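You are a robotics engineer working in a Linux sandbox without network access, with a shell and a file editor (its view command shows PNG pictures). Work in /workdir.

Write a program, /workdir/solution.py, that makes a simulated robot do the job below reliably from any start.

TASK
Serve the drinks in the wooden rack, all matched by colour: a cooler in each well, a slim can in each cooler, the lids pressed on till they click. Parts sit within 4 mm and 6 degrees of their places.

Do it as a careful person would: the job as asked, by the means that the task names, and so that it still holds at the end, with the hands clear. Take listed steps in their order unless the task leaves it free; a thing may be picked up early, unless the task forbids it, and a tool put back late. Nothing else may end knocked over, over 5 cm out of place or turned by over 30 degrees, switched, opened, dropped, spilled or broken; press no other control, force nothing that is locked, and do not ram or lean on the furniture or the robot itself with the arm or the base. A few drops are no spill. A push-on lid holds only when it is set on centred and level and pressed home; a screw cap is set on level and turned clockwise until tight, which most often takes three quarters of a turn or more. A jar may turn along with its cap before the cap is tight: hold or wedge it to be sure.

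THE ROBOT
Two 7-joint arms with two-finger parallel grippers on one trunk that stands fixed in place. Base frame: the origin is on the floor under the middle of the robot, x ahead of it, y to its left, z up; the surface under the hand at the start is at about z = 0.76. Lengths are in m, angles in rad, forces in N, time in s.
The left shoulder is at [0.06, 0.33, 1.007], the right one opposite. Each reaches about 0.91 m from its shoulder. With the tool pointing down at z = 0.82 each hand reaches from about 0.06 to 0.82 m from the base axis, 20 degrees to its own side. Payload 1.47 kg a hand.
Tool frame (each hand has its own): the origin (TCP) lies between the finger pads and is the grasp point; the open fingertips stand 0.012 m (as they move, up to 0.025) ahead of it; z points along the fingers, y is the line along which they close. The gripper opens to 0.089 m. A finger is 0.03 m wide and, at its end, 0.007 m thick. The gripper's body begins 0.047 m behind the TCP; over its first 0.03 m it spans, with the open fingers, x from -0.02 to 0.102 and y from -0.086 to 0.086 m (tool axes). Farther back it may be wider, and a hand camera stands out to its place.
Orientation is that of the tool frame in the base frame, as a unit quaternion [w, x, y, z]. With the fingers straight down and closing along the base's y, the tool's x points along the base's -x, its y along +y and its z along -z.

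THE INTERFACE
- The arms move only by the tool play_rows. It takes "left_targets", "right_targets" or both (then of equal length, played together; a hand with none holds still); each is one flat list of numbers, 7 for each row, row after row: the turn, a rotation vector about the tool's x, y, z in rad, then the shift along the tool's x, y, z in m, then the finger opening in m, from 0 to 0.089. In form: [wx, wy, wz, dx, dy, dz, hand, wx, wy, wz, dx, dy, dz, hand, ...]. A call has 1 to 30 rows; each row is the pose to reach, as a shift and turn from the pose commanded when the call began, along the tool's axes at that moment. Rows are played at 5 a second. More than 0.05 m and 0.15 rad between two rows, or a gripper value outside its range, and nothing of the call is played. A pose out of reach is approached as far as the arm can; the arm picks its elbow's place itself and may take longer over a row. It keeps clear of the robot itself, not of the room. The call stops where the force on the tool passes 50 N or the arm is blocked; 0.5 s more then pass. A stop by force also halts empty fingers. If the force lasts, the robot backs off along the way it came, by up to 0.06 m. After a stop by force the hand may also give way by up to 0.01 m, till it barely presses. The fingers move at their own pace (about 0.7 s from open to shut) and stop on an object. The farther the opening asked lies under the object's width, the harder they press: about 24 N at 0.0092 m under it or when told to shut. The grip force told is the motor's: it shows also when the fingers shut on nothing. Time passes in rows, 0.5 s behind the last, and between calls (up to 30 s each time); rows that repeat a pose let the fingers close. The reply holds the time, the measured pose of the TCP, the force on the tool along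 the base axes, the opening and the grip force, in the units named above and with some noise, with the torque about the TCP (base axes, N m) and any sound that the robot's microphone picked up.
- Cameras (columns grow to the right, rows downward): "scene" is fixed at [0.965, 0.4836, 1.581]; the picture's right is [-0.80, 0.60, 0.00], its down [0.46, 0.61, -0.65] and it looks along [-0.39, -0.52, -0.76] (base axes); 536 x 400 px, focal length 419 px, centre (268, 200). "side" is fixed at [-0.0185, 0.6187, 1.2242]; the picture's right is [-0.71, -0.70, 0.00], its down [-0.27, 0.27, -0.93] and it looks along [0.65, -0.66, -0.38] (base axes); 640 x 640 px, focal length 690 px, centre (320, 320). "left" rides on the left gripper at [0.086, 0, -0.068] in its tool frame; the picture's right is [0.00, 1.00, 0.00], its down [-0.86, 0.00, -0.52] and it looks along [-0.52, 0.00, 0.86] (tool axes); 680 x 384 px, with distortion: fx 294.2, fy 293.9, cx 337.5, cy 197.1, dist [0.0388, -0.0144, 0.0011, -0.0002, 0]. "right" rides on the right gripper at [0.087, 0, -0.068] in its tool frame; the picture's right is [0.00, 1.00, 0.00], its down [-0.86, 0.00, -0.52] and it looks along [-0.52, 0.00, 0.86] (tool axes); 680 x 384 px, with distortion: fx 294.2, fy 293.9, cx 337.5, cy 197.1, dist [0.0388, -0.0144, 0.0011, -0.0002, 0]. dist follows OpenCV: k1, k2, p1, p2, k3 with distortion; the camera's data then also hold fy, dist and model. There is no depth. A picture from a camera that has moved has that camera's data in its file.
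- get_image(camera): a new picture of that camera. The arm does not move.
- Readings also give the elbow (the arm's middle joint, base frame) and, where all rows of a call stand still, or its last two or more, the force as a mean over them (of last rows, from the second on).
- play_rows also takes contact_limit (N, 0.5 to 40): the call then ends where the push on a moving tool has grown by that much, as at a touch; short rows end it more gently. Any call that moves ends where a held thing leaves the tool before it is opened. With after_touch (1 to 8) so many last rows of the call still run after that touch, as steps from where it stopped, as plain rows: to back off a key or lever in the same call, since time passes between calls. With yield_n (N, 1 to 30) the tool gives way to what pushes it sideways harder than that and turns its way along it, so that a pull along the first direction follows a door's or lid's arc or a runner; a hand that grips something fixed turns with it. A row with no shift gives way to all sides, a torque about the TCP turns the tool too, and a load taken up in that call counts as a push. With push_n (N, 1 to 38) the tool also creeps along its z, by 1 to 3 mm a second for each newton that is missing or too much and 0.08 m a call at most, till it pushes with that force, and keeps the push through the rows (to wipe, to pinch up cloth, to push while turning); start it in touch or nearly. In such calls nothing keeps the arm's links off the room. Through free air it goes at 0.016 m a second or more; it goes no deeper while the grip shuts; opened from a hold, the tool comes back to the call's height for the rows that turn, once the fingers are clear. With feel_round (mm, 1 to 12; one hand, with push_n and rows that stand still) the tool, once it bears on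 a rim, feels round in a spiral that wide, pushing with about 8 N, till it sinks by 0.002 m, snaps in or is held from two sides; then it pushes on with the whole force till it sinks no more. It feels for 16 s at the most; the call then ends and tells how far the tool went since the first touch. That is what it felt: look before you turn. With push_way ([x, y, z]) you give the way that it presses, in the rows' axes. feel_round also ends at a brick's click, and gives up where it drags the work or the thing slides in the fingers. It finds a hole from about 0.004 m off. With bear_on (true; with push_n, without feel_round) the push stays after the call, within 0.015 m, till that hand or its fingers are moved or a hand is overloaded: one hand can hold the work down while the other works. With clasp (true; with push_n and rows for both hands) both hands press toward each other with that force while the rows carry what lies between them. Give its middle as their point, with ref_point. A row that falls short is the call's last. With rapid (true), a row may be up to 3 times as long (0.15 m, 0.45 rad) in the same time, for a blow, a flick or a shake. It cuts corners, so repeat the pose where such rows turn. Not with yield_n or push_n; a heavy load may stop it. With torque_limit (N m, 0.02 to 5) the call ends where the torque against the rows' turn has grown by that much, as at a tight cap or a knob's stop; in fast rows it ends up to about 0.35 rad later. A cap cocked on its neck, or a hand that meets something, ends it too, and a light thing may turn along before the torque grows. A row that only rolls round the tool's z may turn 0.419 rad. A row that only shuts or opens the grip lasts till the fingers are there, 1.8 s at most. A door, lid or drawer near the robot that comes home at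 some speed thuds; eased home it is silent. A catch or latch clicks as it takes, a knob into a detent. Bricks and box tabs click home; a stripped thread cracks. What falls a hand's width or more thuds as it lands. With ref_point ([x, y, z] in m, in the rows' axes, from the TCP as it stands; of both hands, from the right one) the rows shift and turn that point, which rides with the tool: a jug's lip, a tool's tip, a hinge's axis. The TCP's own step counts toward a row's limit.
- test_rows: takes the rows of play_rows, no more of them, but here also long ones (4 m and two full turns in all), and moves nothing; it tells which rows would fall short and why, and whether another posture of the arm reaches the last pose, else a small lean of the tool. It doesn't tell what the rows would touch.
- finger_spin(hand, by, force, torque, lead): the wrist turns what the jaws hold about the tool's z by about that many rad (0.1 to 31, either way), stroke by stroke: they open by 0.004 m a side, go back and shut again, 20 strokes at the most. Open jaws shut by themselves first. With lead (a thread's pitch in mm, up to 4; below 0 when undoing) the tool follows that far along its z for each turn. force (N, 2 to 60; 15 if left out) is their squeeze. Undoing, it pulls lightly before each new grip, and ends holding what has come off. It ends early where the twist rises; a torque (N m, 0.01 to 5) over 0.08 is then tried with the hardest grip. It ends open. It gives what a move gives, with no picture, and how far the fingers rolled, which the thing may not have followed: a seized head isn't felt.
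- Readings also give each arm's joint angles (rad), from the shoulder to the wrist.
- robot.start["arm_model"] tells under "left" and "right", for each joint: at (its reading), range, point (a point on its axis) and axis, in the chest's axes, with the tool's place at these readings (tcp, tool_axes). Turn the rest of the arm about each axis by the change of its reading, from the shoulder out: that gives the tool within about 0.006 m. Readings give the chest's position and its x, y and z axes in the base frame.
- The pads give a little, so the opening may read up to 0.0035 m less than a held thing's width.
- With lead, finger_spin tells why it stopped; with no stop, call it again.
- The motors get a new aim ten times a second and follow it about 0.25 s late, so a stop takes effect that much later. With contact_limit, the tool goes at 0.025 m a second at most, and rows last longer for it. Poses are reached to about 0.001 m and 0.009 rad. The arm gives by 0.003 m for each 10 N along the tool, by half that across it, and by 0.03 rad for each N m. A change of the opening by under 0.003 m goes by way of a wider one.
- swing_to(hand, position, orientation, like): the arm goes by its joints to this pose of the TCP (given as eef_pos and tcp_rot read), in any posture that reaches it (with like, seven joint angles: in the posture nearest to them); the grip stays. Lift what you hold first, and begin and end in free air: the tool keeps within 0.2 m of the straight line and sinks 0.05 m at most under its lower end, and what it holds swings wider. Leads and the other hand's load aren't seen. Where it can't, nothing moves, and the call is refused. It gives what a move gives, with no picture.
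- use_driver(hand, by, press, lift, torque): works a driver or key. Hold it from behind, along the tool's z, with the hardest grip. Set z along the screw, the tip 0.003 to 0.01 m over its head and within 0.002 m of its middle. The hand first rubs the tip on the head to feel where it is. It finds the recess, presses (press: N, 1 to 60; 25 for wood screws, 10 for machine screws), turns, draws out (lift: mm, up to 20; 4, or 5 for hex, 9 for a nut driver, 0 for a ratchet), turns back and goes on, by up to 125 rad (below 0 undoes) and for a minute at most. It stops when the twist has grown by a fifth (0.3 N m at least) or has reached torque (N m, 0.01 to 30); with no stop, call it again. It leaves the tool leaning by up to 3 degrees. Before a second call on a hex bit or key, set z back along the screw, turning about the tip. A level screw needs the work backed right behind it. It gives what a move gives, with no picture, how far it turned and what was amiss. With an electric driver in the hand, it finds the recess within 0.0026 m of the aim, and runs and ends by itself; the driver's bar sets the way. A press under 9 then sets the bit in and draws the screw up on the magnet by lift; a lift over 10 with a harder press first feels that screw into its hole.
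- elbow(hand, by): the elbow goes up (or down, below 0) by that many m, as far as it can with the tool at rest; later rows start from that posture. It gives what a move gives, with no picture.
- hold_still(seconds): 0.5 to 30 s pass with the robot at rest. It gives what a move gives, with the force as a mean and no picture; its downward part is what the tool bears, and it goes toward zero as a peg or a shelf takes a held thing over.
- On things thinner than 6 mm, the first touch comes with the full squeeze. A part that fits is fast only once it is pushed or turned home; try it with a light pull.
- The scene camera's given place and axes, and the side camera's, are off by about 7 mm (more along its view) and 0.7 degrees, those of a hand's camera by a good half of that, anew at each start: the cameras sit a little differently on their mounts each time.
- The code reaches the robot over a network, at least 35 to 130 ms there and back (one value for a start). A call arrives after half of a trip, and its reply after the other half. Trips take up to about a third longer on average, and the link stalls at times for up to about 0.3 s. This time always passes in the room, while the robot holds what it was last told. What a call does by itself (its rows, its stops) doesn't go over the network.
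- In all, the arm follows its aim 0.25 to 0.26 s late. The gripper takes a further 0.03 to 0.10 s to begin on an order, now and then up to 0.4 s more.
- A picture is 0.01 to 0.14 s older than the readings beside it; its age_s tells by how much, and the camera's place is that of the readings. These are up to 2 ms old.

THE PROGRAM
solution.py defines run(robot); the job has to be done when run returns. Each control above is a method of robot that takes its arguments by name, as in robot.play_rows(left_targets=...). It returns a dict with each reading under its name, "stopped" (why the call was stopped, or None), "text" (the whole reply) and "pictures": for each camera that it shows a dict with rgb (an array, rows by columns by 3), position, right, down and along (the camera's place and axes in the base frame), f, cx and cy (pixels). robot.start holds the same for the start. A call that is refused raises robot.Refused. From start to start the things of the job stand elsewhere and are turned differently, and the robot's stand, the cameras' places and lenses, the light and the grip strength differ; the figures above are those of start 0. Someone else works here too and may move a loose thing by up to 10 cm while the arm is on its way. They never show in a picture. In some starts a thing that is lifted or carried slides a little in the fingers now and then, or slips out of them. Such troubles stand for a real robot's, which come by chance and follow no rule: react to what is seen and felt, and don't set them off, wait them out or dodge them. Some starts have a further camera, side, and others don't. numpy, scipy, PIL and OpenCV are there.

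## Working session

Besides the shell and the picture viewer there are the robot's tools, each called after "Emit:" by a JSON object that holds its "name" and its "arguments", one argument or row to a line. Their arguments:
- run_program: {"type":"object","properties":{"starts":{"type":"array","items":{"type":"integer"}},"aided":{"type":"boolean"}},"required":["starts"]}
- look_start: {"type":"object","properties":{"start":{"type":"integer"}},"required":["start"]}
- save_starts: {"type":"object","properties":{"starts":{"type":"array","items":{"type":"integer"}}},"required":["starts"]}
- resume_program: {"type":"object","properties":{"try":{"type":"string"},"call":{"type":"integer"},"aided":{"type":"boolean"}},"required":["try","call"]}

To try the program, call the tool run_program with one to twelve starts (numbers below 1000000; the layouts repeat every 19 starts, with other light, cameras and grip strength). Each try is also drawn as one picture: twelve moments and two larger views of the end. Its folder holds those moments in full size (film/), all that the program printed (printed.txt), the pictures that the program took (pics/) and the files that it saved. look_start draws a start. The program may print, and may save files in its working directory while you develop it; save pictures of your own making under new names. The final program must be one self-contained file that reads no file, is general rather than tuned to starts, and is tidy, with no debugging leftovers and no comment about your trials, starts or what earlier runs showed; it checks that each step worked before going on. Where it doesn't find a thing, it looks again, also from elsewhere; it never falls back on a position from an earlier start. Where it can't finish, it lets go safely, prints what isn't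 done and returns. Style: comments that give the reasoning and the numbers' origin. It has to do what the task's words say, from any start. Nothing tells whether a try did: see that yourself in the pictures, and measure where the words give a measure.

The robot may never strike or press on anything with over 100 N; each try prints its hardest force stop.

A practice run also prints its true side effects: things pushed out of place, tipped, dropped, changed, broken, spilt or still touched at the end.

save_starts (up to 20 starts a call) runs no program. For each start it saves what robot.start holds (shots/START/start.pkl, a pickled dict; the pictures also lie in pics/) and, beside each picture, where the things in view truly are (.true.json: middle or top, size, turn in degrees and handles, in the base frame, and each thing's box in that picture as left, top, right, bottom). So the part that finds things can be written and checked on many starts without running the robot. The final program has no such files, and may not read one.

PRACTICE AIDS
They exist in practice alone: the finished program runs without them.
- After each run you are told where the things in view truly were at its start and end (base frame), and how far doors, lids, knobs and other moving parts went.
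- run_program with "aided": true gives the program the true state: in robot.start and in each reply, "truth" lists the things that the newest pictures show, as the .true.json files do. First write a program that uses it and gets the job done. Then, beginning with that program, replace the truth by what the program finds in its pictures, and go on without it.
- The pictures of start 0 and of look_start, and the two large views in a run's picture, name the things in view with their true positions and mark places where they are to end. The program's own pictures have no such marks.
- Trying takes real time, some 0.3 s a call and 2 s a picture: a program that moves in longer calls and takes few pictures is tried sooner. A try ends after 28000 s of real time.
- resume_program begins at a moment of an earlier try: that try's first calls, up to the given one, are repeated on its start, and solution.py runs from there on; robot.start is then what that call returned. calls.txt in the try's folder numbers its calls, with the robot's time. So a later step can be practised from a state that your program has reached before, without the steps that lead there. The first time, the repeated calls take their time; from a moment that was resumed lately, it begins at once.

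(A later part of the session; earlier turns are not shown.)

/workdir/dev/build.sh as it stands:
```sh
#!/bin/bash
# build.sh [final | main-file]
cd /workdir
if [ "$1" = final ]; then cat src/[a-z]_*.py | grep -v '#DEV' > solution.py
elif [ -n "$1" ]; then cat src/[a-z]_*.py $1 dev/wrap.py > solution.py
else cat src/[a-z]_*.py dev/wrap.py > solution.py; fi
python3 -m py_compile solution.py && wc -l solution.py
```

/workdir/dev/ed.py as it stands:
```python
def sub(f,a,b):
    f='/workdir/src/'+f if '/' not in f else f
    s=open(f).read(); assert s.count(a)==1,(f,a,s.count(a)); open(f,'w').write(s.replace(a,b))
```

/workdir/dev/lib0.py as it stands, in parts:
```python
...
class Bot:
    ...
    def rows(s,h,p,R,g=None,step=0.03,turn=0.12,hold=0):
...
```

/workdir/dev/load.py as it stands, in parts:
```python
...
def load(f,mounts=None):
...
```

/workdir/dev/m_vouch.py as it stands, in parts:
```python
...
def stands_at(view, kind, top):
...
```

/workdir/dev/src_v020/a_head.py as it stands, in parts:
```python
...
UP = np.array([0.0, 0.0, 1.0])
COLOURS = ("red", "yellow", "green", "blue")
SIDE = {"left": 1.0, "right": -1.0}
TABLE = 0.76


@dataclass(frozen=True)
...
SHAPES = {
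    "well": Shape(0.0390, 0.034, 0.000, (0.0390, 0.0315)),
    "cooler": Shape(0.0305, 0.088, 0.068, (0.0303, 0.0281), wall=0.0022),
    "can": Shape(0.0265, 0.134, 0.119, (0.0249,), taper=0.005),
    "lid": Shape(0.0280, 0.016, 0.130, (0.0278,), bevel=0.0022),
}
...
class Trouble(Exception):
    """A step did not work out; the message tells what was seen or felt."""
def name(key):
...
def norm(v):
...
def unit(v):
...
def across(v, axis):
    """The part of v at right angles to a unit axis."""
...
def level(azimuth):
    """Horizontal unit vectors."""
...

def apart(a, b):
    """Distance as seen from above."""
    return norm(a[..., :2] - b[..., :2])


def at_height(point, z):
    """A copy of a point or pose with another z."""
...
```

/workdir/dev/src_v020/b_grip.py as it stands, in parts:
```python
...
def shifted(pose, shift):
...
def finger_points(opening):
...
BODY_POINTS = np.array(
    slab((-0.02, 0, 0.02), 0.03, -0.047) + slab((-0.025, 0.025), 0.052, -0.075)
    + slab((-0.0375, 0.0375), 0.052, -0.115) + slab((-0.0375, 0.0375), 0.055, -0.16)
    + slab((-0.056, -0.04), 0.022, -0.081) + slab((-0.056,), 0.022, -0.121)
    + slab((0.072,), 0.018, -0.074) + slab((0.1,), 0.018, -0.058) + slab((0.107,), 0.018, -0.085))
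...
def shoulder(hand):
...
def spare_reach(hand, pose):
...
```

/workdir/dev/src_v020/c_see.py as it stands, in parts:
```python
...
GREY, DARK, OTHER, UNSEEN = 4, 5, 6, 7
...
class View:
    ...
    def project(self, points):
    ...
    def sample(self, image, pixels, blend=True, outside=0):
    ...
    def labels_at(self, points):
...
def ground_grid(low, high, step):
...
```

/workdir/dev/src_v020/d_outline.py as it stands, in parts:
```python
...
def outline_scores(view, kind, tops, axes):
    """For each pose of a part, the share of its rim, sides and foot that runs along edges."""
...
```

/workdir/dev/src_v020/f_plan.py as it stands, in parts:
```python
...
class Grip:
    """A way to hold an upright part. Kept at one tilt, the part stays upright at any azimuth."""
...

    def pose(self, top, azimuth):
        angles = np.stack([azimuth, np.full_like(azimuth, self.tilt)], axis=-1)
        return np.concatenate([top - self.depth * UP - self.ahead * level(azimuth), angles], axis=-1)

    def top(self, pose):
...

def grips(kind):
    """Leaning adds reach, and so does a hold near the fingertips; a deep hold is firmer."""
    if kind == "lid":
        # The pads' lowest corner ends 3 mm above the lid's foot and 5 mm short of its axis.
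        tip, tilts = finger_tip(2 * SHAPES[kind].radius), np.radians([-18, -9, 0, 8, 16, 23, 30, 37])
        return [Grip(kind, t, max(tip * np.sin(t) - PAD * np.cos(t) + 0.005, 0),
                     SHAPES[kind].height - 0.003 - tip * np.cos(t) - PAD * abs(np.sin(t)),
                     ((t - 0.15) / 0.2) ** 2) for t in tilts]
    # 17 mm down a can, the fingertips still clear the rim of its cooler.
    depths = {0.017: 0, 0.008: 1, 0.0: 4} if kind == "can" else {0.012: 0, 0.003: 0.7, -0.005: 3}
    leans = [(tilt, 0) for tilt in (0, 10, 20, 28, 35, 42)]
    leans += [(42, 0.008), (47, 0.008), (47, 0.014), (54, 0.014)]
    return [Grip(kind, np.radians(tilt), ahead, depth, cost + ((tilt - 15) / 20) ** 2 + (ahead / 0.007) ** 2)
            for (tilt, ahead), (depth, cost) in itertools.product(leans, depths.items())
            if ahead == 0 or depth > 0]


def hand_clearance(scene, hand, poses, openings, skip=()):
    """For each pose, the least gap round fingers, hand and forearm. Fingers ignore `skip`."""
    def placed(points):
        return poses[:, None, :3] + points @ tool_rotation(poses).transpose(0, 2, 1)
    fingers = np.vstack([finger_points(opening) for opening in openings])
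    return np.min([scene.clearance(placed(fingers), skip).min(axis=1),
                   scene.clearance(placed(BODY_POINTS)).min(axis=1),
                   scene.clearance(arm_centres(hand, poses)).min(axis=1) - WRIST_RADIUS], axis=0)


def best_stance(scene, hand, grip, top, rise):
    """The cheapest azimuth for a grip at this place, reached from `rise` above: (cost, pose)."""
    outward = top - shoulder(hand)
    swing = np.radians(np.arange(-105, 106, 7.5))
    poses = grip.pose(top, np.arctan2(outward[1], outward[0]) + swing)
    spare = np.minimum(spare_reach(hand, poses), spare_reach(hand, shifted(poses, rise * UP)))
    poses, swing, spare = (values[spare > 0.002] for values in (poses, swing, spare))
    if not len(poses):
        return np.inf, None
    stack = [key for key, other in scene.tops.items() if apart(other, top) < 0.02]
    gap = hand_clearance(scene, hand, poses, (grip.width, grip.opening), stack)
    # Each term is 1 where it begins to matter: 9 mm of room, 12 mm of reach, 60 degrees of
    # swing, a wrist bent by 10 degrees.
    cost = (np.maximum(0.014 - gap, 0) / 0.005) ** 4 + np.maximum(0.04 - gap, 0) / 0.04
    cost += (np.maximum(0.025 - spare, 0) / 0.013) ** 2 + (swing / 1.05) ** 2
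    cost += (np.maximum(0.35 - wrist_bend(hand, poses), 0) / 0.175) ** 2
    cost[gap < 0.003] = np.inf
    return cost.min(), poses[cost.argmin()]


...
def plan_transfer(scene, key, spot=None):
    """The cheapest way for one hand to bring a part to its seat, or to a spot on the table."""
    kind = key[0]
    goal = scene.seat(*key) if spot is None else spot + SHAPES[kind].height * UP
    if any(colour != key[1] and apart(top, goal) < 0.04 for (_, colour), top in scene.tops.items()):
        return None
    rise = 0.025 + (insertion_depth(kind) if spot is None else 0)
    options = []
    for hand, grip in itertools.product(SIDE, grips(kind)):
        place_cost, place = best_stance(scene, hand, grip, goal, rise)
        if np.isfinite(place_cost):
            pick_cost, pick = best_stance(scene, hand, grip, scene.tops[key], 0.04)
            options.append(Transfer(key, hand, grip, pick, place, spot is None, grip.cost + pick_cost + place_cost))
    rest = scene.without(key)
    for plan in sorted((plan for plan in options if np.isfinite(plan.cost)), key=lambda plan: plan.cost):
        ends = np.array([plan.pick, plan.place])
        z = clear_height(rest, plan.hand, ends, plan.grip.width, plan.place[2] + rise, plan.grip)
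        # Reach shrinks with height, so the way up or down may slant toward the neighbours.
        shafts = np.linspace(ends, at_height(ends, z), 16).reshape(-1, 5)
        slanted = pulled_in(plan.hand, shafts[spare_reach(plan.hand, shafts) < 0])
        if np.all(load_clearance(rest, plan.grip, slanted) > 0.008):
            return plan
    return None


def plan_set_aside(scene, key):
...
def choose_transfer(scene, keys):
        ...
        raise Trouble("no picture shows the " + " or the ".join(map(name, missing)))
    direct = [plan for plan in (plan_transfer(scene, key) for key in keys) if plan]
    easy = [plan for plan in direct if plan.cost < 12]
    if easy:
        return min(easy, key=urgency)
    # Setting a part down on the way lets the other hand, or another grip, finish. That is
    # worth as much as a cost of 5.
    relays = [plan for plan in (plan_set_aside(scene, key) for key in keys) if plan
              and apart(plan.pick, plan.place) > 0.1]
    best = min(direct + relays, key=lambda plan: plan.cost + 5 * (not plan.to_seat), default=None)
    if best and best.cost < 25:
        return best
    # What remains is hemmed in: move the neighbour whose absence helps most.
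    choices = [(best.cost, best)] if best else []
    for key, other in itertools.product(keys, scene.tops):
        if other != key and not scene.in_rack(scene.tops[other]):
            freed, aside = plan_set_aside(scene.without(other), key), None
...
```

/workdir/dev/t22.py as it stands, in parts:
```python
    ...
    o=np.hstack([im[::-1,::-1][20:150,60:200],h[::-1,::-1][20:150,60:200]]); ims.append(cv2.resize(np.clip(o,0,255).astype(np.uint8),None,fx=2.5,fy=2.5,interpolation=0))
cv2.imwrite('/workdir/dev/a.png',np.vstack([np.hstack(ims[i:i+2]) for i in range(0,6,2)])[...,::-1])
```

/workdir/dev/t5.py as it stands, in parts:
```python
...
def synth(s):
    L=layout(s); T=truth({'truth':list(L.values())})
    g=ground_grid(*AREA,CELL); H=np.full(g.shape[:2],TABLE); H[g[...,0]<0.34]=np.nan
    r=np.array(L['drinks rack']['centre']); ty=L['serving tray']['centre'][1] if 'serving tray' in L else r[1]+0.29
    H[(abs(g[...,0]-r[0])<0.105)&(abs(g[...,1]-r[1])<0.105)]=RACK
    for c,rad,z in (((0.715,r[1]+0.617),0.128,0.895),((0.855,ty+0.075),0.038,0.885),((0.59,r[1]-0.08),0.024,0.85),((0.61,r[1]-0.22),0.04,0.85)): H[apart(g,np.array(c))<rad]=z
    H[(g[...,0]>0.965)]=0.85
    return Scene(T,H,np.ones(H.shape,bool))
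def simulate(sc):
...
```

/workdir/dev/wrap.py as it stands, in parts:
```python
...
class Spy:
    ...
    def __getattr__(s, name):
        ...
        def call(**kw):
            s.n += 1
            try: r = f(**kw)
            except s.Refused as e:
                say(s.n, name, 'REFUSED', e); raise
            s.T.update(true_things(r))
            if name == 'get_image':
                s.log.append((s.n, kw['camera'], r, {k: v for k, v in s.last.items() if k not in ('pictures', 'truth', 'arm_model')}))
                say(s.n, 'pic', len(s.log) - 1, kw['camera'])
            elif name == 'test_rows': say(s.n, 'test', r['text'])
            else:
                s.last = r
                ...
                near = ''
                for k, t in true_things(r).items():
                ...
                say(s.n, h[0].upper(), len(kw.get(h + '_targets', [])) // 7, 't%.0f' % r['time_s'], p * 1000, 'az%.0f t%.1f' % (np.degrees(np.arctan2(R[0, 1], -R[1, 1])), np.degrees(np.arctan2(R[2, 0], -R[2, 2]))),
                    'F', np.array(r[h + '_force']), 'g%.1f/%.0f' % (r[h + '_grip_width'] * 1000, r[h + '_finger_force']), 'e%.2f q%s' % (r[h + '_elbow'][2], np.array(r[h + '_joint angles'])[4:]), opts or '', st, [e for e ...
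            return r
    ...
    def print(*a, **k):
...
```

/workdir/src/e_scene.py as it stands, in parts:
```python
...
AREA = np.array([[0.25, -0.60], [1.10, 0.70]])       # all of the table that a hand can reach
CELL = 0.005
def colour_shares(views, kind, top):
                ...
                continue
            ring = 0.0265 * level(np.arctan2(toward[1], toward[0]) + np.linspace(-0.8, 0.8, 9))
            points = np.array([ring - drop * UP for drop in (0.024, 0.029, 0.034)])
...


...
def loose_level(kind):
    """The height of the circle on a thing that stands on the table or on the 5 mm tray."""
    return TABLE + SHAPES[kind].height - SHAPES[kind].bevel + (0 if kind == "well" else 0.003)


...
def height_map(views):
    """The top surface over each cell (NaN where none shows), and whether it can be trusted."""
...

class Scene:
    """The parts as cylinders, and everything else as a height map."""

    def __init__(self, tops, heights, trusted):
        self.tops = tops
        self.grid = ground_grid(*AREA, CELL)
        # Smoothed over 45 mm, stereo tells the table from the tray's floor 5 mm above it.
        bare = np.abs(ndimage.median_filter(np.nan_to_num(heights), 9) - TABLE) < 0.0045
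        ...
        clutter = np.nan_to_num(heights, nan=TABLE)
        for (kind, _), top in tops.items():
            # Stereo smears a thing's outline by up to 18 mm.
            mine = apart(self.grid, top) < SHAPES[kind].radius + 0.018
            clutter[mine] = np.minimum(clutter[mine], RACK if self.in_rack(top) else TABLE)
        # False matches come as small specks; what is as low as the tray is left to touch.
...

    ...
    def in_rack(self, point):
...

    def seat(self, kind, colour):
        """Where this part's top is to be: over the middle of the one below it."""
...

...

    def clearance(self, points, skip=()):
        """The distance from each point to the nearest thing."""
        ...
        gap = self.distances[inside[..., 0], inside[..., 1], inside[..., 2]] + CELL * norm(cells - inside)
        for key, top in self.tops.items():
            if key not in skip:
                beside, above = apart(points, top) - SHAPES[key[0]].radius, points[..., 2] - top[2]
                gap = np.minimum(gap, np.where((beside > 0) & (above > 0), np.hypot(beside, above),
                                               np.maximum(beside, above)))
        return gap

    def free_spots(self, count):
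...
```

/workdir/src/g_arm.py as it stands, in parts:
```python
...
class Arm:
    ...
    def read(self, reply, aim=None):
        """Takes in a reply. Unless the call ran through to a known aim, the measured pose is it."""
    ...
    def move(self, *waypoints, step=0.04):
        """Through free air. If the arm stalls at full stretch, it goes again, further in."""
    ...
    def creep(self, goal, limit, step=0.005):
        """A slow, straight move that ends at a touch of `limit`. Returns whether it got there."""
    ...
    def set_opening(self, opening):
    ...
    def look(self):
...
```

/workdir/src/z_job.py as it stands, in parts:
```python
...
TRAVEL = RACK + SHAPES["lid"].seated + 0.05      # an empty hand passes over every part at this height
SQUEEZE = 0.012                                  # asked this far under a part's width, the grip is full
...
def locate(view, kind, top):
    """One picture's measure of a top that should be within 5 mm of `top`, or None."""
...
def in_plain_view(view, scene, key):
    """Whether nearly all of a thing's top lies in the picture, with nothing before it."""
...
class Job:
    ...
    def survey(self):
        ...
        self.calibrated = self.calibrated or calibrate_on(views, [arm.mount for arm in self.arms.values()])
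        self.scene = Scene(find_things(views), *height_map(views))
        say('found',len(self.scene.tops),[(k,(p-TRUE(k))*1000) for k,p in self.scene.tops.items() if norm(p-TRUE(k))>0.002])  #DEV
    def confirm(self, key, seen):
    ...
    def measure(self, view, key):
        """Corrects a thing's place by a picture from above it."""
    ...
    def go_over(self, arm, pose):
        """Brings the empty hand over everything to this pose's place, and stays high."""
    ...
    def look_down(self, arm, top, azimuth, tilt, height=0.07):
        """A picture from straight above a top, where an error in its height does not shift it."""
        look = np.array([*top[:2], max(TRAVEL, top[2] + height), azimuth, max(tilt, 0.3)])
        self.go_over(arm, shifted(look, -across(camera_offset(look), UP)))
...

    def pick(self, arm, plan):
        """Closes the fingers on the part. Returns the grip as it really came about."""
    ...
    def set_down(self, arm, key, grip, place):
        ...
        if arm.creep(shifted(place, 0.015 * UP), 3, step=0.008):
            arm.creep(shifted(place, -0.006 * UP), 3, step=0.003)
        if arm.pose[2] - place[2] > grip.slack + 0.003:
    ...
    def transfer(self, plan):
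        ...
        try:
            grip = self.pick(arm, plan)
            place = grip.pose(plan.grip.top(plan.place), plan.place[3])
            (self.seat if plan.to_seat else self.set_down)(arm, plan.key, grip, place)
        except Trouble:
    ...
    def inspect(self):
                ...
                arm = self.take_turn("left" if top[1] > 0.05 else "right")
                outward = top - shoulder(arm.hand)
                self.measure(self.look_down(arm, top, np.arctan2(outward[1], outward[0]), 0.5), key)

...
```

```bash
cd /workdir/dev; python3 - <<'E'
from ed import sub
sub('a_head.py','''def apart(a, b):''','''def leaning(azimuth, lean):
    """Unit vectors that lean from straight up toward the azimuth."""
    return np.sin(lean)[..., None] * level(azimuth) + np.cos(lean)[..., None] * UP


def apart(a, b):''')
sub('e_scene.py','''class Scene:
    """The parts as cylinders, and everything else as a height map."""

    def __init__(self, tops, heights, trusted):
        self.tops = tops
        self.grid = ground_grid(*AREA, CELL)
''','''def guess_fallen(views, heights, tops, key):
    """A rough pose (x, y, z, azimuth, lean) for the middle of a part on its side, or None."""
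    shape = SHAPES[key[0]]
    grid = at_height(ground_grid(*AREA, CELL), TABLE + 0.003 + shape.radius)
    free = np.all([apart(grid, top) > SHAPES[kind].radius + 0.004 for (kind, _), top in tops.items()], axis=0)
    labels = np.array([view.labels_at(grid) for view in views])
    paint = free * (labels == COLOURS.index(key[1])).sum(axis=0) / np.maximum((labels != UNSEEN).sum(axis=0), 4)
    bulk = free & (heights > grid[..., 2]) & (heights < grid[..., 2] + 0.05)
    patch, guesses = ground_grid((-0.09, -0.09), (0.091, 0.091), CELL), []
    for azimuth in np.radians(np.arange(0, 180, 6)):
        outside = np.maximum(np.abs(patch @ level(azimuth)) - shape.height / 2,
                             norm(across(patch, level(azimuth))) - shape.radius)
        body, margin = (mask / mask.sum() for mask in (outside < 0, (outside > 0) & (outside < 0.015)))
        scores = cv2.filter2D(paint, -1, body) * cv2.filter2D(paint + bulk, -1, body - margin)
        guesses.append((scores.max(), *grid.reshape(-1, 3)[scores.argmax()], azimuth, np.pi / 2))
    # A can is half covered in its colour and so scores about 0.5.
    score, *pose = max(guesses)
    return np.array(pose) if score > 0.25 else None


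def top_likeness(views, key, end, axis):
    """A number that is greater for a fallen part's top than for its foot."""
    colour, values = COLOURS.index(key[1]), []
    side = unit(np.cross(axis, UP))
    over, row = np.cross(side, axis), np.linspace(-0.014, 0.014, 9)[:, None] * side
    for view in views:
        if key[0] == "can":
            # Its white band lies 40 to 64 mm under the top.
            labels = view.labels_at(end - 0.052 * axis + 0.025 * over + row[None])
            values.extend(labels[labels != UNSEEN] != colour)
        else:
            # A cooler's mouth is darker above than below; its flat base is the other way round.
            points = end + np.array([0.015 * over + row, -0.018 * over + row])
            if unit(view.position - end) @ axis > 0.2 and np.mean(view.labels_at(points) == colour) > 0.8:
                above, below = np.median(view.sample(view.soft, view.project(points)).max(axis=-1), axis=1)
                values.append(np.log(below / above))
    return np.mean(values) if values else -0.1


def find_fallen(views, heights, tops, key):
    """(top, axis) of a can or a cooler that lies on its side, or None."""
    pose, half = guess_fallen(views, heights, tops, key), SHAPES[key[0]].height / 2
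    if pose is None:
        return None
    near = sorted(views, key=lambda view: apart(view.position, pose))[:12]
    # The outline's score has many small peaks, so a shrinking cloud of trial poses climbs it.
    spread, random = np.array([0.005, 0.005, 0.005, 0.08, 0.12]), np.random.default_rng(0)
    for _ in range(10):
        poses = random.normal(pose, spread, (500, 5))
        axes = leaning(*poses[:, 3:].T)
        scores = np.sort([outline_scores(view, key[0], poses[:, :3] + half * axes, axes) for view in near], axis=0)
        scores = scores[-6:].mean(axis=0)
        best = poses[np.argsort(-scores)[:30]]
        pose, spread = best.mean(axis=0), 1.2 * best.std(axis=0)
    say('fallen',key,'%.2f'%scores.max(),pose[:3]*1000,np.degrees(pose[3:]),[top_likeness(views,key,pose[:3]+half*s*leaning(*pose[3:]),s*leaning(*pose[3:])).__round__(2) for s in (1,-1)])  #DEV
    ends = [(pose[:3] + half * axis, axis) for axis in (leaning(*pose[3:]), -leaning(*pose[3:]))]
    return max(ends, key=lambda end: top_likeness(views, key, *end)) if scores.max() > 0.35 else None


class Scene:
    """The parts as cylinders, and everything else as a height map."""

    def __init__(self, views):
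        self.tops = find_things(views)
        self.fallen = {}                  # the axes of the parts that lie on their side
        heights, trusted = height_map(views)
        for key in itertools.product(("cooler", "can"), COLOURS):
            found = key not in self.tops and find_fallen(views, heights, self.tops, key)
            if found:
                self.tops[key], self.fallen[key] = found
        self.map_clutter(heights, trusted)

    def map_clutter(self, heights, trusted):
        self.grid = ground_grid(*AREA, CELL)
''')
sub('e_scene.py','''        for (kind, _), top in tops.items():
            # Stereo smears a thing's outline by up to 18 mm.
            mine = apart(self.grid, top) < SHAPES[kind].radius + 0.018
''','''        for key, top in self.tops.items():
            # Stereo smears a thing's outline by up to 18 mm.
            middle = top - SHAPES[key[0]].height / 2 * self.fallen.get(key, UP)
            mine = self.distance(key, at_height(self.grid, middle[2])) < 0.018
''')
sub('e_scene.py','''    def clearance(self, points, skip=()):''','''    def distance(self, key, points):
        shape, axis, offsets = SHAPES[key[0]], self.fallen.get(key, UP), points - self.tops[key]
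        beside = norm(across(offsets, axis)) - shape.radius
        beyond = np.abs(offsets @ axis + shape.height / 2) - shape.height / 2
        return np.where((beside > 0) & (beyond > 0), np.hypot(beside, beyond), np.maximum(beside, beyond))

    def clearance(self, points, skip=()):''')
sub('e_scene.py','''        for key, top in self.tops.items():
            if key not in skip:
                beside, above = apart(points, top) - SHAPES[key[0]].radius, points[..., 2] - top[2]
                gap = np.minimum(gap, np.where((beside > 0) & (above > 0), np.hypot(beside, above),
                                               np.maximum(beside, above)))
        return gap
''','''        return np.min([gap] + [self.distance(key, points) for key in self.tops if key not in skip], axis=0)
''')
sub('f_plan.py','''    def pose(self, top, azimuth):
        angles = np.stack([azimuth, np.full_like(azimuth, self.tilt)], axis=-1)
        return np.concatenate([top - self.depth * UP - self.ahead * level(azimuth), angles], axis=-1)
''','''    def pose(self, top, azimuth, lean=0.0):
        """The hand's pose on a part that is upright, or leans toward the azimuth."""
        angles = np.stack([azimuth, np.full_like(azimuth, self.tilt - lean)], axis=-1)
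        offset = self.depth * leaning(azimuth, lean) + self.ahead * leaning(azimuth, lean + np.pi / 2)
        return np.concatenate([top - offset, angles], axis=-1)
''')
sub('f_plan.py','''def grips(kind):
    """Leaning adds reach, and so does a hold near the fingertips; a deep hold is firmer."""
''','''def grips(kind, fallen):
    """Leaning adds reach, and so does a hold near the fingertips; a deep hold is firmer."""
    if fallen:
        # Taken from above, a part on its side is upright once the fingers are nearly level.
        # Held 6 mm over its axis, it keeps the fingertips off the table.
        depths = {0.035: 0, 0.05: 0.5, 0.02: 1} if kind == "can" else {0.02: 0, 0.012: 1, 0.03: 1}
        return [Grip(kind, np.radians(tilt), 0.006, depth, cost + ((tilt - 72) / 12) ** 2)
                for tilt, (depth, cost) in itertools.product((63, 72, 81, 90), depths.items())]
''')
sub('f_plan.py','''    fingers = np.vstack([finger_points(opening) for opening in openings])
    return np.min([scene.clearance(placed(fingers), skip).min(axis=1),
                   scene.clearance(placed(BODY_POINTS)).min(axis=1),
''','''    fingers, body = np.vstack([finger_points(opening) for opening in openings]), placed(BODY_POINTS)
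    return np.min([scene.clearance(placed(fingers), skip).min(axis=1),
                   np.minimum(scene.clearance(body), body[..., 2] - TABLE).min(axis=1),
''')
sub('f_plan.py','''def best_stance(scene, hand, grip, top, rise):
    """The cheapest azimuth for a grip at this place, reached from `rise` above: (cost, pose)."""
    outward = top - shoulder(hand)
    swing = np.radians(np.arange(-105, 106, 7.5))
    poses = grip.pose(top, np.arctan2(outward[1], outward[0]) + swing)
    spare = np.minimum(spare_reach(hand, poses), spare_reach(hand, shifted(poses, rise * UP)))
    poses, swing, spare = (values[spare > 0.002] for values in (poses, swing, spare))
''','''def best_stance(scene, hand, grip, top, rise, axis=None):
    """The cheapest azimuth for a grip at this place, reached from `rise` above: (cost, pose).

    A fallen part, with its `axis`, leaves only one azimuth.
    """
    outward = bearing(top - shoulder(hand))
    if axis is None:
        poses = grip.pose(top, outward + np.radians(np.arange(-105, 106, 7.5)))
    else:
        # Azimuths are read between -pi and pi, and must not jump from one end to the other.
        poses = grip.pose(top, np.clip([bearing(axis)], -3.1, 3.1), np.arccos(axis[2]))
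    swing = poses[:, 3] - outward
    spare = np.minimum(spare_reach(hand, poses), spare_reach(hand, shifted(poses, rise * UP)))
    # The last joint turns 3.05 rad either way.
    poses, swing, spare = (values[(spare > 0.002) & (np.abs(swing) < 2.8)] for values in (poses, swing, spare))
''')
sub('a_head.py','''def leaning(azimuth, lean):''','''def bearing(v):
    return np.arctan2(v[1], v[0])


def leaning(azimuth, lean):''')
sub('f_plan.py','''    if any(colour != key[1] and apart(top, goal) < 0.04 for (_, colour), top in scene.tops.items()):
        return None
''','''    taken = any(colour != key[1] and apart(top, goal) < 0.04 for (_, colour), top in scene.tops.items())
    if taken or (spot is None and key in scene.fallen):
        return None
''')
sub('f_plan.py','itertools.product(SIDE, grips(kind))','itertools.product(SIDE, grips(kind, key in scene.fallen))')
sub('f_plan.py','best_stance(scene, hand, grip, scene.tops[key], 0.04)','best_stance(scene, hand, grip, scene.tops[key], 0.04, scene.fallen.get(key))')
sub('f_plan.py','''              and apart(plan.pick, plan.place) > 0.1]''','''              and (apart(plan.pick, plan.place) > 0.1 or plan.key in scene.fallen)]''')
sub('e_scene.py','np.arctan2(toward[1], toward[0])','bearing(toward)')
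sub('z_job.py','Scene(find_things(views), *height_map(views))','Scene(views)')
sub('z_job.py','azimuth, max(tilt, 0.3)])','azimuth, np.clip(tilt, 0.3, 0.95)])')
sub('z_job.py','''                outward = top - shoulder(arm.hand)
                self.measure(self.look_down(arm, top, np.arctan2(outward[1], outward[0]), 0.5), key)''','''                self.measure(self.look_down(arm, top, bearing(top - shoulder(arm.hand)), 0.5), key)''')
s=open('../src/z_job.py').read()
a=s.index('    def pick(self'); b=s.index('    def seat(self')
s=s[:a]+'''    def reach_for(self, arm, key, pose):
        if not arm.creep(pose, 5, step=0.008):
            raise Trouble(f"the hand touched something on its way to the {name(key)}")

    def close_on(self, arm, key, grip):
        arm.set_opening(grip.width - SQUEEZE)
        # The pads give by up to 3.5 mm.
        if not -0.004 < arm.width - grip.width < 0.003:
            arm.set_opening(grip.opening)
            raise Trouble(f"the fingers did not close on the {name(key)}")
        self.vouched.discard(key)
        self.scene.fallen.pop(key, None)
        del self.scene.tops[key]

    def pick(self, arm, plan):
        """Closes the fingers on an upright part. Returns the grip as it really came about."""
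        key, kind, scene = plan.key, plan.key[0], self.scene
        view = self.look_down(arm, scene.tops[key], *plan.pick[3:])
        for other, top in scene.tops.items():
            if other not in (key, *scene.fallen) and not scene.in_rack(top) and in_plain_view(view, scene, other):
                self.confirm(other, locate(view, other[0], top))
        self.measure(view, key)
        top = scene.tops[key]
        pose = plan.grip.pose(top, plan.pick[3])
        arm.opening = plan.grip.opening
        self.go_over(arm, pose)
        # Loose things may be moved at any time: look once more before the fingers go round the
        # part, and again before they close.
        for goal in (at_height(pose, top[2] + 0.04), pose):
            self.reach_for(arm, key, goal)
            self.confirm(key, stands_at(arm.look(), kind, top))
        self.close_on(arm, key, plan.grip)
        offset = top - arm.pose[:3]
        return Grip(kind, arm.pose[4], offset @ level(arm.pose[3]), offset[2], 0)

    def pick_fallen(self, arm, plan):
        """Takes a part on its side, and lifts it so high that it can swing upright over the others."""
        arm.opening = plan.grip.opening
        self.go_over(arm, plan.pick)
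        for goal in (shifted(plan.pick, 0.04 * UP), plan.pick):
            self.reach_for(arm, plan.key, goal)
        self.close_on(arm, plan.key, plan.grip)
        arm.move(shifted(plan.pick, 0.04 * UP), at_height(plan.pick, TRAVEL + 0.06), step=0.03)
        return plan.grip

'''+s[b:]
open('../src/z_job.py','w').write(s)
sub('z_job.py','''        try:
            grip = self.pick(arm, plan)
''','''        say('pick',plan.key,plan.hand,'tilt %.0f'%np.degrees(plan.grip.tilt),'cost %.1f'%plan.cost,plan.to_seat)  #DEV
        try:
            grip = (self.pick_fallen if plan.key in self.scene.fallen else self.pick)(arm, plan)
''')
sub('z_job.py','arm.creep(shifted(place, -0.006 * UP), 3, step=0.003)','arm.creep(shifted(place, -0.012 * UP), 3, step=0.003)')
sub('t5.py'.replace('t5.py','../dev/t5.py'),'    return Scene(T,H,np.ones(H.shape,bool))','    sc=Scene.__new__(Scene); sc.tops=T; sc.fallen={}; sc.map_clutter(H,np.ones(H.shape,bool)); return sc')
E
cd ..; cat > dev/t24.py <<'E'
from load import *
def say(*a): print('   ',*a)
D=pickle.load(open('/workdir/dev/fallen.pkl','rb')); S={}
for f,(mounts,tops,H,tr,full) in D.items():
    views,_,T=load(f,mounts); print(f[14:26])
    tops={k:p for k,p in tops.items() if k not in full or full[k]['tilt']<5}
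    for k in full:
        if k not in tops and full[k]['tilt']<3: tops[k]=T[k]
    find_things=lambda v:dict(tops); height_map=lambda v:(H,tr)
    sc=Scene(views); S[f]=sc.__dict__
    for key in sc.fallen:
        t=time.time(); p=plan_set_aside(sc,key)
        print('  ',key,p and (p.hand,'t%.0f d%.0f'%(np.degrees(p.grip.tilt),p.grip.depth*1000),'cost %.1f'%p.cost,p.pick[:3],np.degrees(p.pick[3:]),p.place[:3],np.degrees(p.place[3:])),'%.0fs'%(time.time()-t))
pickle.dump(S,open('/workdir/dev/fallen_sc.pkl','wb'))
E
timeout 570 python3 dev/t24.py
```

```text
023_start304Traceback (most recent call last):
  File "/workdir/dev/t24.py", line 10, in <module>
    sc=Scene(views); S[f]=sc.__dict__
  File "<string>", line 732, in __init__
  File "<string>", line 719, in find_fallen
NameError: name 'say' is not defined
```

```bash
cd /workdir; sed -i 's/^def say(\*a): print(.*$/import load as LD\nLD.say=lambda *a: print("   ",*a)/; s/    find_things=lambda v:dict(tops); height_map=lambda v:(H,tr)/    LD.find_things=lambda v:dict(tops); LD.height_map=lambda v:(H,tr)/' dev/t24.py; timeout 570 python3 dev/t24.py
```

```text
023_start304
    fallen ('cooler', 'yellow') 0.62 [ 564.35 -114.51  788.27] [47.67 88.53] [np.float32(-0.55), np.float32(0.53)]
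    fallen ('can', 'blue') 0.60 [657.28 202.48 792.48] [116.89  86.23] [np.float64(1.0), np.float64(0.56)]
   ('cooler', 'yellow') ('left', 't90 d20', 'cost 9.6', array([ 0.55, -0.13,  0.79]), array([-132.33,   -1.47]), array([0.46, 0.  , 0.83]), array([-39.52,  90.  ])) 0s
   ('can', 'blue') ('left', 't72 d35', 'cost 4.8', array([0.64, 0.23, 0.8 ]), array([116.89, -14.23]), array([0.46, 0.  , 0.86]), array([-39.52,  72.  ])) 1s
024_start303
    fallen ('cooler', 'yellow') 0.54 [910.62 116.57 789.06] [60.09 86.69] [np.float32(-0.23), np.float32(-0.26)]
    fallen ('cooler', 'green') 0.67 [826.47  86.28 786.86] [115.66  93.26] [np.float32(-0.23), np.float32(0.34)]
    fallen ('can', 'red') 0.48 [641.36 117.52 791.26] [92.9  83.27] [np.float64(1.0), np.float64(0.08)]
    fallen ('can', 'blue') 0.61 [762.94  69.33 791.82] [119.61  93.22] [np.float64(1.0), np.float64(0.03)]
   ('cooler', 'yellow') None 1s
   ('cooler', 'green') None 1s
   ('can', 'red') ('left', 't63 d20', 'cost 5.4', array([0.64, 0.16, 0.8 ]), array([ 92.9 , -20.27]), array([ 0.48, -0.1 ,  0.87]), array([-30.,  63.])) 1s
   ('can', 'blue') None 1s
025_start305
    fallen ('cooler', 'green') 0.61 [601.43 321.1  797.52] [96.88 87.21] [-0.1, np.float32(-0.34)]
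    fallen ('can', 'yellow') 0.56 [ 512.41 -162.52  788.1 ] [104.82  84.35] [np.float64(0.06), np.float64(1.0)]
    fallen ('can', 'blue') 0.51 [712.02  90.15 791.49] [73.38 90.  ] [np.float64(1.0), np.float64(0.13)]
   ('cooler', 'green') None 2s
   ('can', 'yellow') ('left', 't90 d50', 'cost 4.8', array([ 0.52, -0.18,  0.79]), array([-75.18,  -5.65]), array([0.43, 0.  , 0.84]), array([-41.73,  90.  ])) 1s
   ('can', 'blue') ('left', 't72 d35', 'cost 2.7', array([0.72, 0.12, 0.8 ]), array([ 73.38, -18.  ]), array([0.43, 0.  , 0.86]), array([-41.73,  72.  ])) 1s
026_start302
    fallen ('cooler', 'blue') 0.64 [904.65 106.14 789.42] [70.45 87.82] [np.float32(-0.09), np.float32(-0.09)]
    fallen ('can', 'red') 0.52 [608.49  62.22 788.61] [119.09  89.04] [np.float64(1.0), np.float64(0.42)]
    fallen ('can', 'yellow') 0.50 [485.72 177.41 789.18] [140.23  95.37] [np.float64(1.0), np.float64(0.29)]
    fallen ('can', 'green') 0.64 [771.11  59.17 791.62] [89.7  89.62] [np.float64(1.0), np.float64(0.02)]
   ('cooler', 'blue') None 1s
   ('can', 'red') None 1s
   ('can', 'yellow') ('right', 't72 d35', 'cost 2.5', array([0.46, 0.2 , 0.79]), array([140.23, -23.37]), array([ 0.47, -0.  ,  0.86]), array([38.83, 72.  ])) 0s
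   ('can', 'green') ('left', 't63 d20', 'cost 30.6', array([0.77, 0.11, 0.8 ]), array([ 89.7 , -26.62]), array([0.47, 0.  , 0.87]), array([-38.83,  63.  ])) 1s
027_start301
    fallen ('cooler', 'blue') 0.46 [688.62 118.83 795.81] [39.46 82.84] [np.float32(0.02), -0.1]
    fallen ('can', 'red') 0.51 [ 516.86 -211.14  789.05] [ 1.71 97.92] [np.float64(0.13), np.float64(1.0)]
   ('cooler', 'blue') ('left', 't72 d20', 'cost 2.2', array([0.71, 0.13, 0.8 ]), array([ 39.46, -10.84]), array([0.44, 0.  , 0.83]), array([-32.74,  72.  ])) 1s
   ('can', 'red') ('left', 't72 d35', 'cost 4.8', array([ 0.49, -0.21,  0.8 ]), array([-177.62,  -10.08]), array([0.44, 0.  , 0.86]), array([-32.74,  72.  ])) 0s
028_start300
    fallen ('can', 'yellow') 0.48 [670.52 111.94 787.05] [160.33  83.67] [np.float64(0.09), np.float64(1.0)]
    fallen ('can', 'green') 0.54 [586.9  -68.43 799.6 ] [174.83 110.95] [np.float64(1.0), np.float64(0.14)]
   ('can', 'yellow') None 1s
   ('can', 'green') ('right', 't72 d35', 'cost 6.4', array([ 0.56, -0.07,  0.79]), array([174.83, -38.95]), array([0.47, 0.06, 0.86]), array([43.57, 72.  ])) 0s
```

```bash
cd /workdir/dev; python3 - <<'E'
s=open('../src/e_scene.py').read()
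a=s.index('def guess_fallen('); b=s.index('class Scene:')
s=s[:a]+'''def guess_fallen(views, heights, tops, key):
    """A rough pose (x, y, azimuth, lean) for the middle of a part on its side, or None."""
    shape = SHAPES[key[0]]
    grid = at_height(ground_grid(*AREA, CELL), GROUND + shape.radius)
    free = np.all([apart(grid, top) > SHAPES[kind].radius + 0.004 for (kind, _), top in tops.items()], axis=0)
    labels = np.array([view.labels_at(grid) for view in views])
    paint = free * (labels == COLOURS.index(key[1])).sum(axis=0) / np.maximum((labels != UNSEEN).sum(axis=0), 4)
    bulk = free & (heights > grid[..., 2]) & (heights < grid[..., 2] + 0.05)
    patch, guesses = ground_grid((-0.09, -0.09), (0.091, 0.091), CELL), []
    for azimuth in np.radians(np.arange(0, 180, 6)):
        outside = np.maximum(np.abs(patch @ level(azimuth)) - shape.height / 2,
                             norm(across(patch, level(azimuth))) - shape.radius)
        body, margin = (mask / mask.sum() for mask in (outside < 0, (outside > 0) & (outside < 0.015)))
        scores = cv2.filter2D(paint, -1, body) * cv2.filter2D(paint + bulk, -1, body - margin)
        guesses.append((scores.max(), *grid.reshape(-1, 3)[scores.argmax(), :2], azimuth, np.pi / 2))
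    # A can is half covered in its colour and so scores about 0.5.
    score, *pose = max(guesses)
    return np.array(pose) if score > 0.25 else None


def resting(shape, poses):
    """Tops and axes for poses of a part on its side, with its lower end on the ground."""
    axes = leaning(poses[..., 2], poses[..., 3])
    z = GROUND + shape.radius * norm(axes[..., :2]) + shape.height / 2 * np.abs(axes[..., 2])
    return at_height(poses[..., :3], z) + shape.height / 2 * axes, axes


def top_likeness(views, key, end, axis):
    """A number that is greater for a fallen part's top than for its foot."""
    colour, values = COLOURS.index(key[1]), []
    side = unit(np.cross(axis, UP))
    over, row = np.cross(side, axis), np.linspace(-0.014, 0.014, 9)[:, None] * side
    for view in views:
        if key[0] == "can":
            # Its white band lies 40 to 64 mm under the top.
            labels = view.labels_at(end - 0.052 * axis + 0.025 * over + row[None])
            values.extend(labels[labels != UNSEEN] != colour)
        else:
            # A cooler's mouth is unevenly lit and darkest above. Its base is even, or darker below.
            points = end + row + np.linspace(0.019, -0.019, 6)[:, None, None] * over
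            if unit(view.position - end) @ axis > 0.2 and np.mean(view.labels_at(points) == colour) > 0.85:
                shade = np.log(view.sample(view.soft, view.project(points)).max(axis=-1) + 1)
                values.append(2 * shade.std() + shade[3:].mean() - shade[:3].mean())
    return np.mean(values) if values else 0.2


def find_fallen(views, heights, tops, key):
    """(top, axis) of a can or a cooler that lies on its side, or None."""
    pose, shape = guess_fallen(views, heights, tops, key), SHAPES[key[0]]
    if pose is None:
        return None
    middle = at_height(pose[:3], GROUND + shape.radius)
    near = sorted((view for view in views if view.labels_at(middle[None, None]) != UNSEEN),
                  key=lambda view: apart(view.position, middle))[:10]
    # The outline's score has many small peaks, so a shrinking cloud of trial poses climbs it.
    spread, random = np.array([0.005, 0.005, 0.08, 0.15]), np.random.default_rng(0)
    for _ in range(10):
        poses = random.normal(pose, spread, (500, 4))
        scores = np.mean([outline_scores(view, key[0], *resting(shape, poses)) for view in near], axis=0)
        best = poses[np.argsort(-scores)[:30]]
        pose, spread = best.mean(axis=0), 1.2 * best.std(axis=0)
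    ends = [resting(shape, pose), resting(shape, pose + (0, 0, 0, np.pi))]
    say('fallen',key,'%.2f'%scores.max(),pose[:2]*1000,np.degrees(pose[2:]),['%.2f'%top_likeness(views,key,*e) for e in ends])  #DEV
    return max(ends, key=lambda end: top_likeness(views, key, *end)) if scores.max() > 0.3 else None


'''+s[b:]
s=s.replace('''    """The height of the circle on a thing that stands on the table or on the 5 mm tray."""
    return TABLE + SHAPES[kind].height - SHAPES[kind].bevel + (0 if kind == "well" else 0.003)''','''    """The height of the circle on a thing that stands free."""
    return (TABLE if kind == "well" else GROUND) + SHAPES[kind].height - SHAPES[kind].bevel''')
open('../src/e_scene.py','w').write(s)
from ed import sub
sub('a_head.py','TABLE = 0.76\n','TABLE = 0.76\nGROUND = TABLE + 0.003      # loose parts rest on the table or on the 5 mm tray\n')
E
cd ..; timeout 570 python3 dev/t24.py | grep -v "cost\|None"
```

```text
023_start304
    fallen ('cooler', 'yellow') 0.45 [ 563.82 -115.38] [47.28 90.  ] ['0.19', '0.83']
    fallen ('can', 'blue') 0.51 [658.18 200.49] [116.56  89.47] ['1.00', '0.53']
024_start303
    fallen ('cooler', 'yellow') 0.44 [907.94 116.52] [59.17 90.  ] ['0.20', '0.82']
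    fallen ('cooler', 'green') 0.45 [824.81  87.89] [117.67  90.  ] ['0.09', '0.76']
    fallen ('can', 'red') 0.42 [641.08 114.38] [91.86 88.96] ['1.00', '0.07']
    fallen ('can', 'blue') 0.52 [762.92  68.71] [119.59  92.75] ['1.00', '0.03']
025_start305
    fallen ('cooler', 'green') 0.54 [602.17 321.39] [98.3  86.18] ['0.28', '0.06']
    fallen ('can', 'yellow') 0.39 [ 512.66 -163.02] [105.06  88.95] ['0.09', '1.00']
    fallen ('can', 'blue') 0.42 [712.08  89.88] [73.4  91.02] ['1.00', '0.12']
026_start302
    fallen ('cooler', 'blue') 0.51 [902.71 106.27] [69.08 89.99] ['0.72', '0.06']
    fallen ('can', 'red') 0.46 [607.97  62.13] [118.99  89.36] ['1.00', '0.43']
    fallen ('can', 'yellow') 0.38 [485.43 178.02] [139.68  95.2 ] ['1.00', '0.24']
    fallen ('can', 'green') 0.48 [770.72  60.02] [88.8  92.92] ['1.00', '0.04']
027_start301
    fallen ('cooler', 'blue') 0.35 [687.8  118.22] [40.43 83.5 ] ['0.28', '0.20']
    fallen ('can', 'red') 0.44 [ 511.27 -210.37] [ 3.59 90.  ] ['0.15', '1.00']
028_start300
    fallen ('can', 'yellow') 0.37 [662.97 115.29] [160.31  90.  ] ['0.10', '1.00']
    fallen ('can', 'green') 0.35 [587.23 -68.26] [173.41 102.82] ['1.00', '0.16']
```

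```bash
cd /workdir; cat > dev/t25.py <<'E'
from load import *
D=pickle.load(open('/workdir/dev/fallen.pkl','rb')); S=pickle.load(open('/workdir/dev/fallen_sc.pkl','rb')); rows=[]
for f,(mounts,tops,H,tr,full) in D.items():
    sc=S[f]; keys=[k for k in sc['fallen'] if k[0]=='cooler' and '027' not in f]
    if not keys: continue
    views,_,T=load(f,mounts)
    for key in keys:
        row=[]
        for sign in (1,-1):
            axis=sign*sc['fallen'][key]; end=sc['tops'][key]-(sign<0)*0.088*sc['fallen'][key]
            side = unit(np.cross(axis, UP)); over, r = np.cross(side, axis), np.linspace(-0.012, 0.012, 9)[:, None] * side; out=[]; n=0
            for view in sorted(views,key=lambda v:-unit(v.position-end)@axis):
                points = end + r + np.linspace(0.016, -0.018, 6)[:, None, None] * over; c=unit(view.position - end) @ axis
                if c > 0.2 and np.mean(view.labels_at(points) == COLOURS.index(key[1])) > 0.85:
                    sh = np.log(view.sample(view.soft, view.project(points)).max(axis=-1) + 1)
                    out.append('c%.2f s%.2f q%.2f g%.2f'%(c,sh.std(),np.subtract(*np.percentile(sh,[75,25])),np.median(sh[3:])-np.median(sh[:3])))
                    if n<3:
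                        n+=1; cc=view.project(end).astype(int); im=cv2.copyMakeBorder(view.rgb,40,40,40,40,0)[cc[1]:cc[1]+80,cc[0]:cc[0]+80]; im=cv2.resize(((im/255)**0.6*255).astype(np.uint8),None,fx=2.5,fy=2.5)
                        for p in view.project(points[[0,0,-1,-1],[0,-1,0,-1]]): cv2.circle(im,tuple(((p-cc+40.5)*2.5).astype(int)),1,(255,0,255))
                        row.append(im)
            row+=[np.zeros((200,200,3),np.uint8)]*(3-n)
            print(f[14:17],key,sign,' | '.join(out))
        rows.append(np.hstack(row))
cv2.imwrite('/workdir/dev/a.png',np.vstack(rows)[...,::-1])
E
python3 dev/t25.py
```

```text
023 ('cooler', 'yellow') 1 c0.45 s0.26 q0.48 g0.49 | c0.25 s0.18 q0.32 g0.32
023 ('cooler', 'yellow') -1 c0.66 s0.18 q0.18 g-0.18 | c0.42 s0.14 q0.22 g-0.22
024 ('cooler', 'yellow') 1 c0.69 s0.21 q0.17 g-0.16 | c0.51 s0.17 q0.22 g-0.21 | c0.46 s0.70 q0.23 g-0.15 | c0.26 s0.16 q0.19 g-0.18
024 ('cooler', 'yellow') -1 
024 ('cooler', 'green') 1 c0.49 s0.39 q0.67 g0.40 | c0.24 s0.18 q0.23 g0.02
024 ('cooler', 'green') -1 c0.67 s0.07 q0.12 g-0.12 | c0.63 s0.07 q0.09 g-0.09 | c0.47 s0.08 q0.12 g-0.12 | c0.44 s0.08 q0.13 g-0.13 | c0.22 s0.11 q0.12 g-0.13
025 ('cooler', 'green') 1 c0.22 s0.14 q0.24 g0.03 | c0.20 s0.11 q0.16 g0.04
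025 ('cooler', 'green') -1 c0.68 s0.09 q0.16 g-0.17 | c0.59 s0.08 q0.11 g-0.11 | c0.34 s0.16 q0.24 g-0.24 | c0.33 s0.19 q0.27 g-0.27 | c0.24 s0.09 q0.15 g-0.15
026 ('cooler', 'blue') 1 c0.28 s0.24 q0.32 g0.17
026 ('cooler', 'blue') -1 c0.67 s0.02 q0.03 g0.02 | c0.46 s0.05 q0.09 g-0.09 | c0.38 s0.06 q0.10 g-0.10
```

View /workdir/dev/a.png

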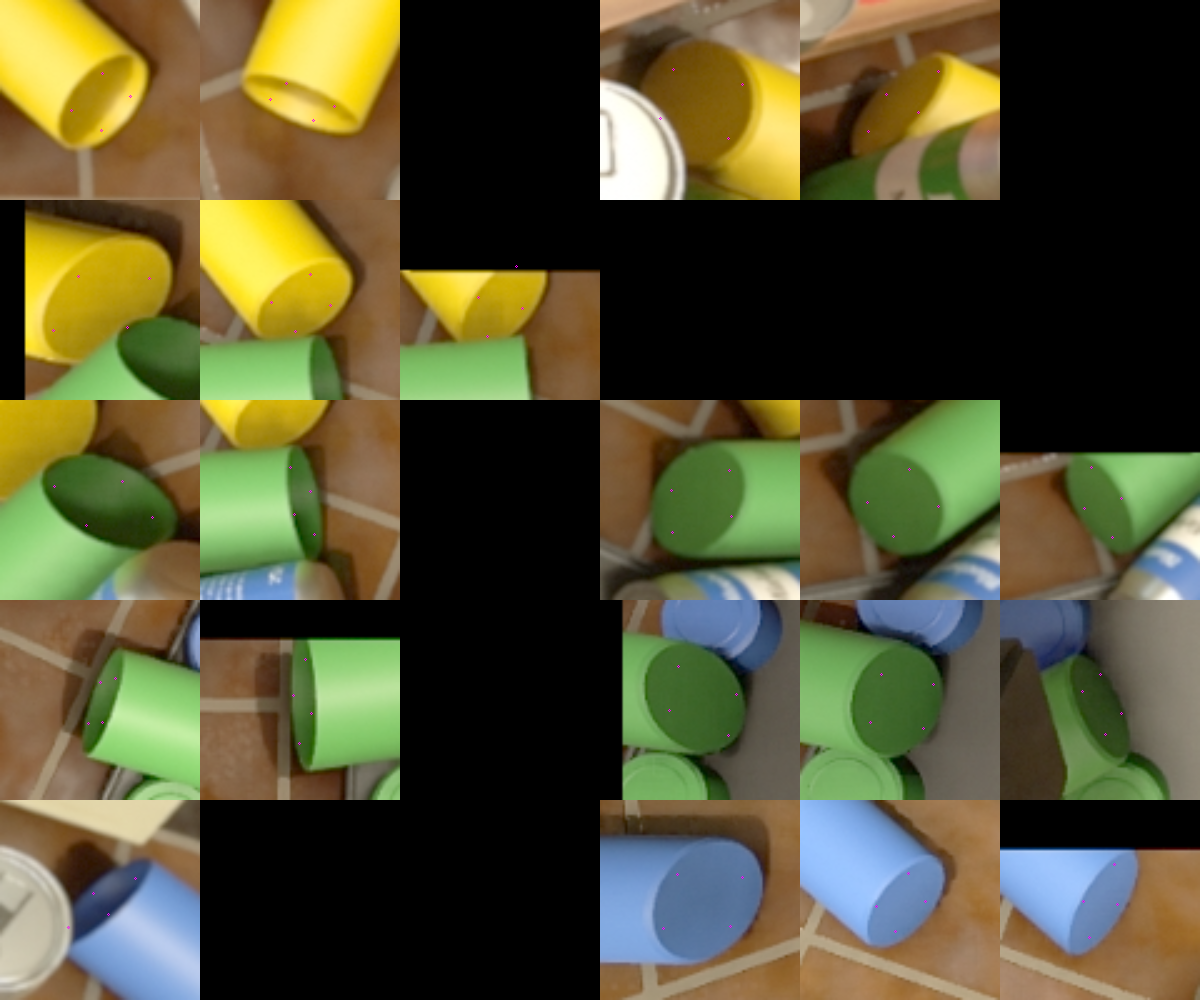

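```bash
cd /workdir/dev; python3 - <<'E'
from ed import sub
sub('e_scene.py','np.linspace(-0.014, 0.014, 9)[:, None] * side','np.linspace(-0.012, 0.012, 9)[:, None] * side')
sub('e_scene.py','''            # A cooler's mouth is unevenly lit and darkest above. Its base is even, or darker below.
            points = end + row + np.linspace(0.019, -0.019, 6)[:, None, None] * over
''','''            # Lit from above, a cooler's mouth is darkest in its upper half, and its base in the lower.
            points = end + row + np.linspace(0.016, -0.018, 6)[:, None, None] * over
''')
sub('e_scene.py','values.append(2 * shade.std() + shade[3:].mean() - shade[:3].mean())','values.append(np.median(shade[3:]) - np.median(shade[:3]))')
sub('e_scene.py','return np.mean(values) if values else 0.2','return np.mean(values) if values else 0.0')
E
cd ..; sed -i "s/'e%.2f q%s' % (r\[h + '_elbow'\]\[2\], np.array(r\[h + '_joint angles'\])\[4:\])/'e%.2f q%s' % (r[h + '_elbow'][2], np.array(r[h + '_joint angles']))/" dev/wrap.py; bash dev/build.sh
```

```text
1541 solution.py
```

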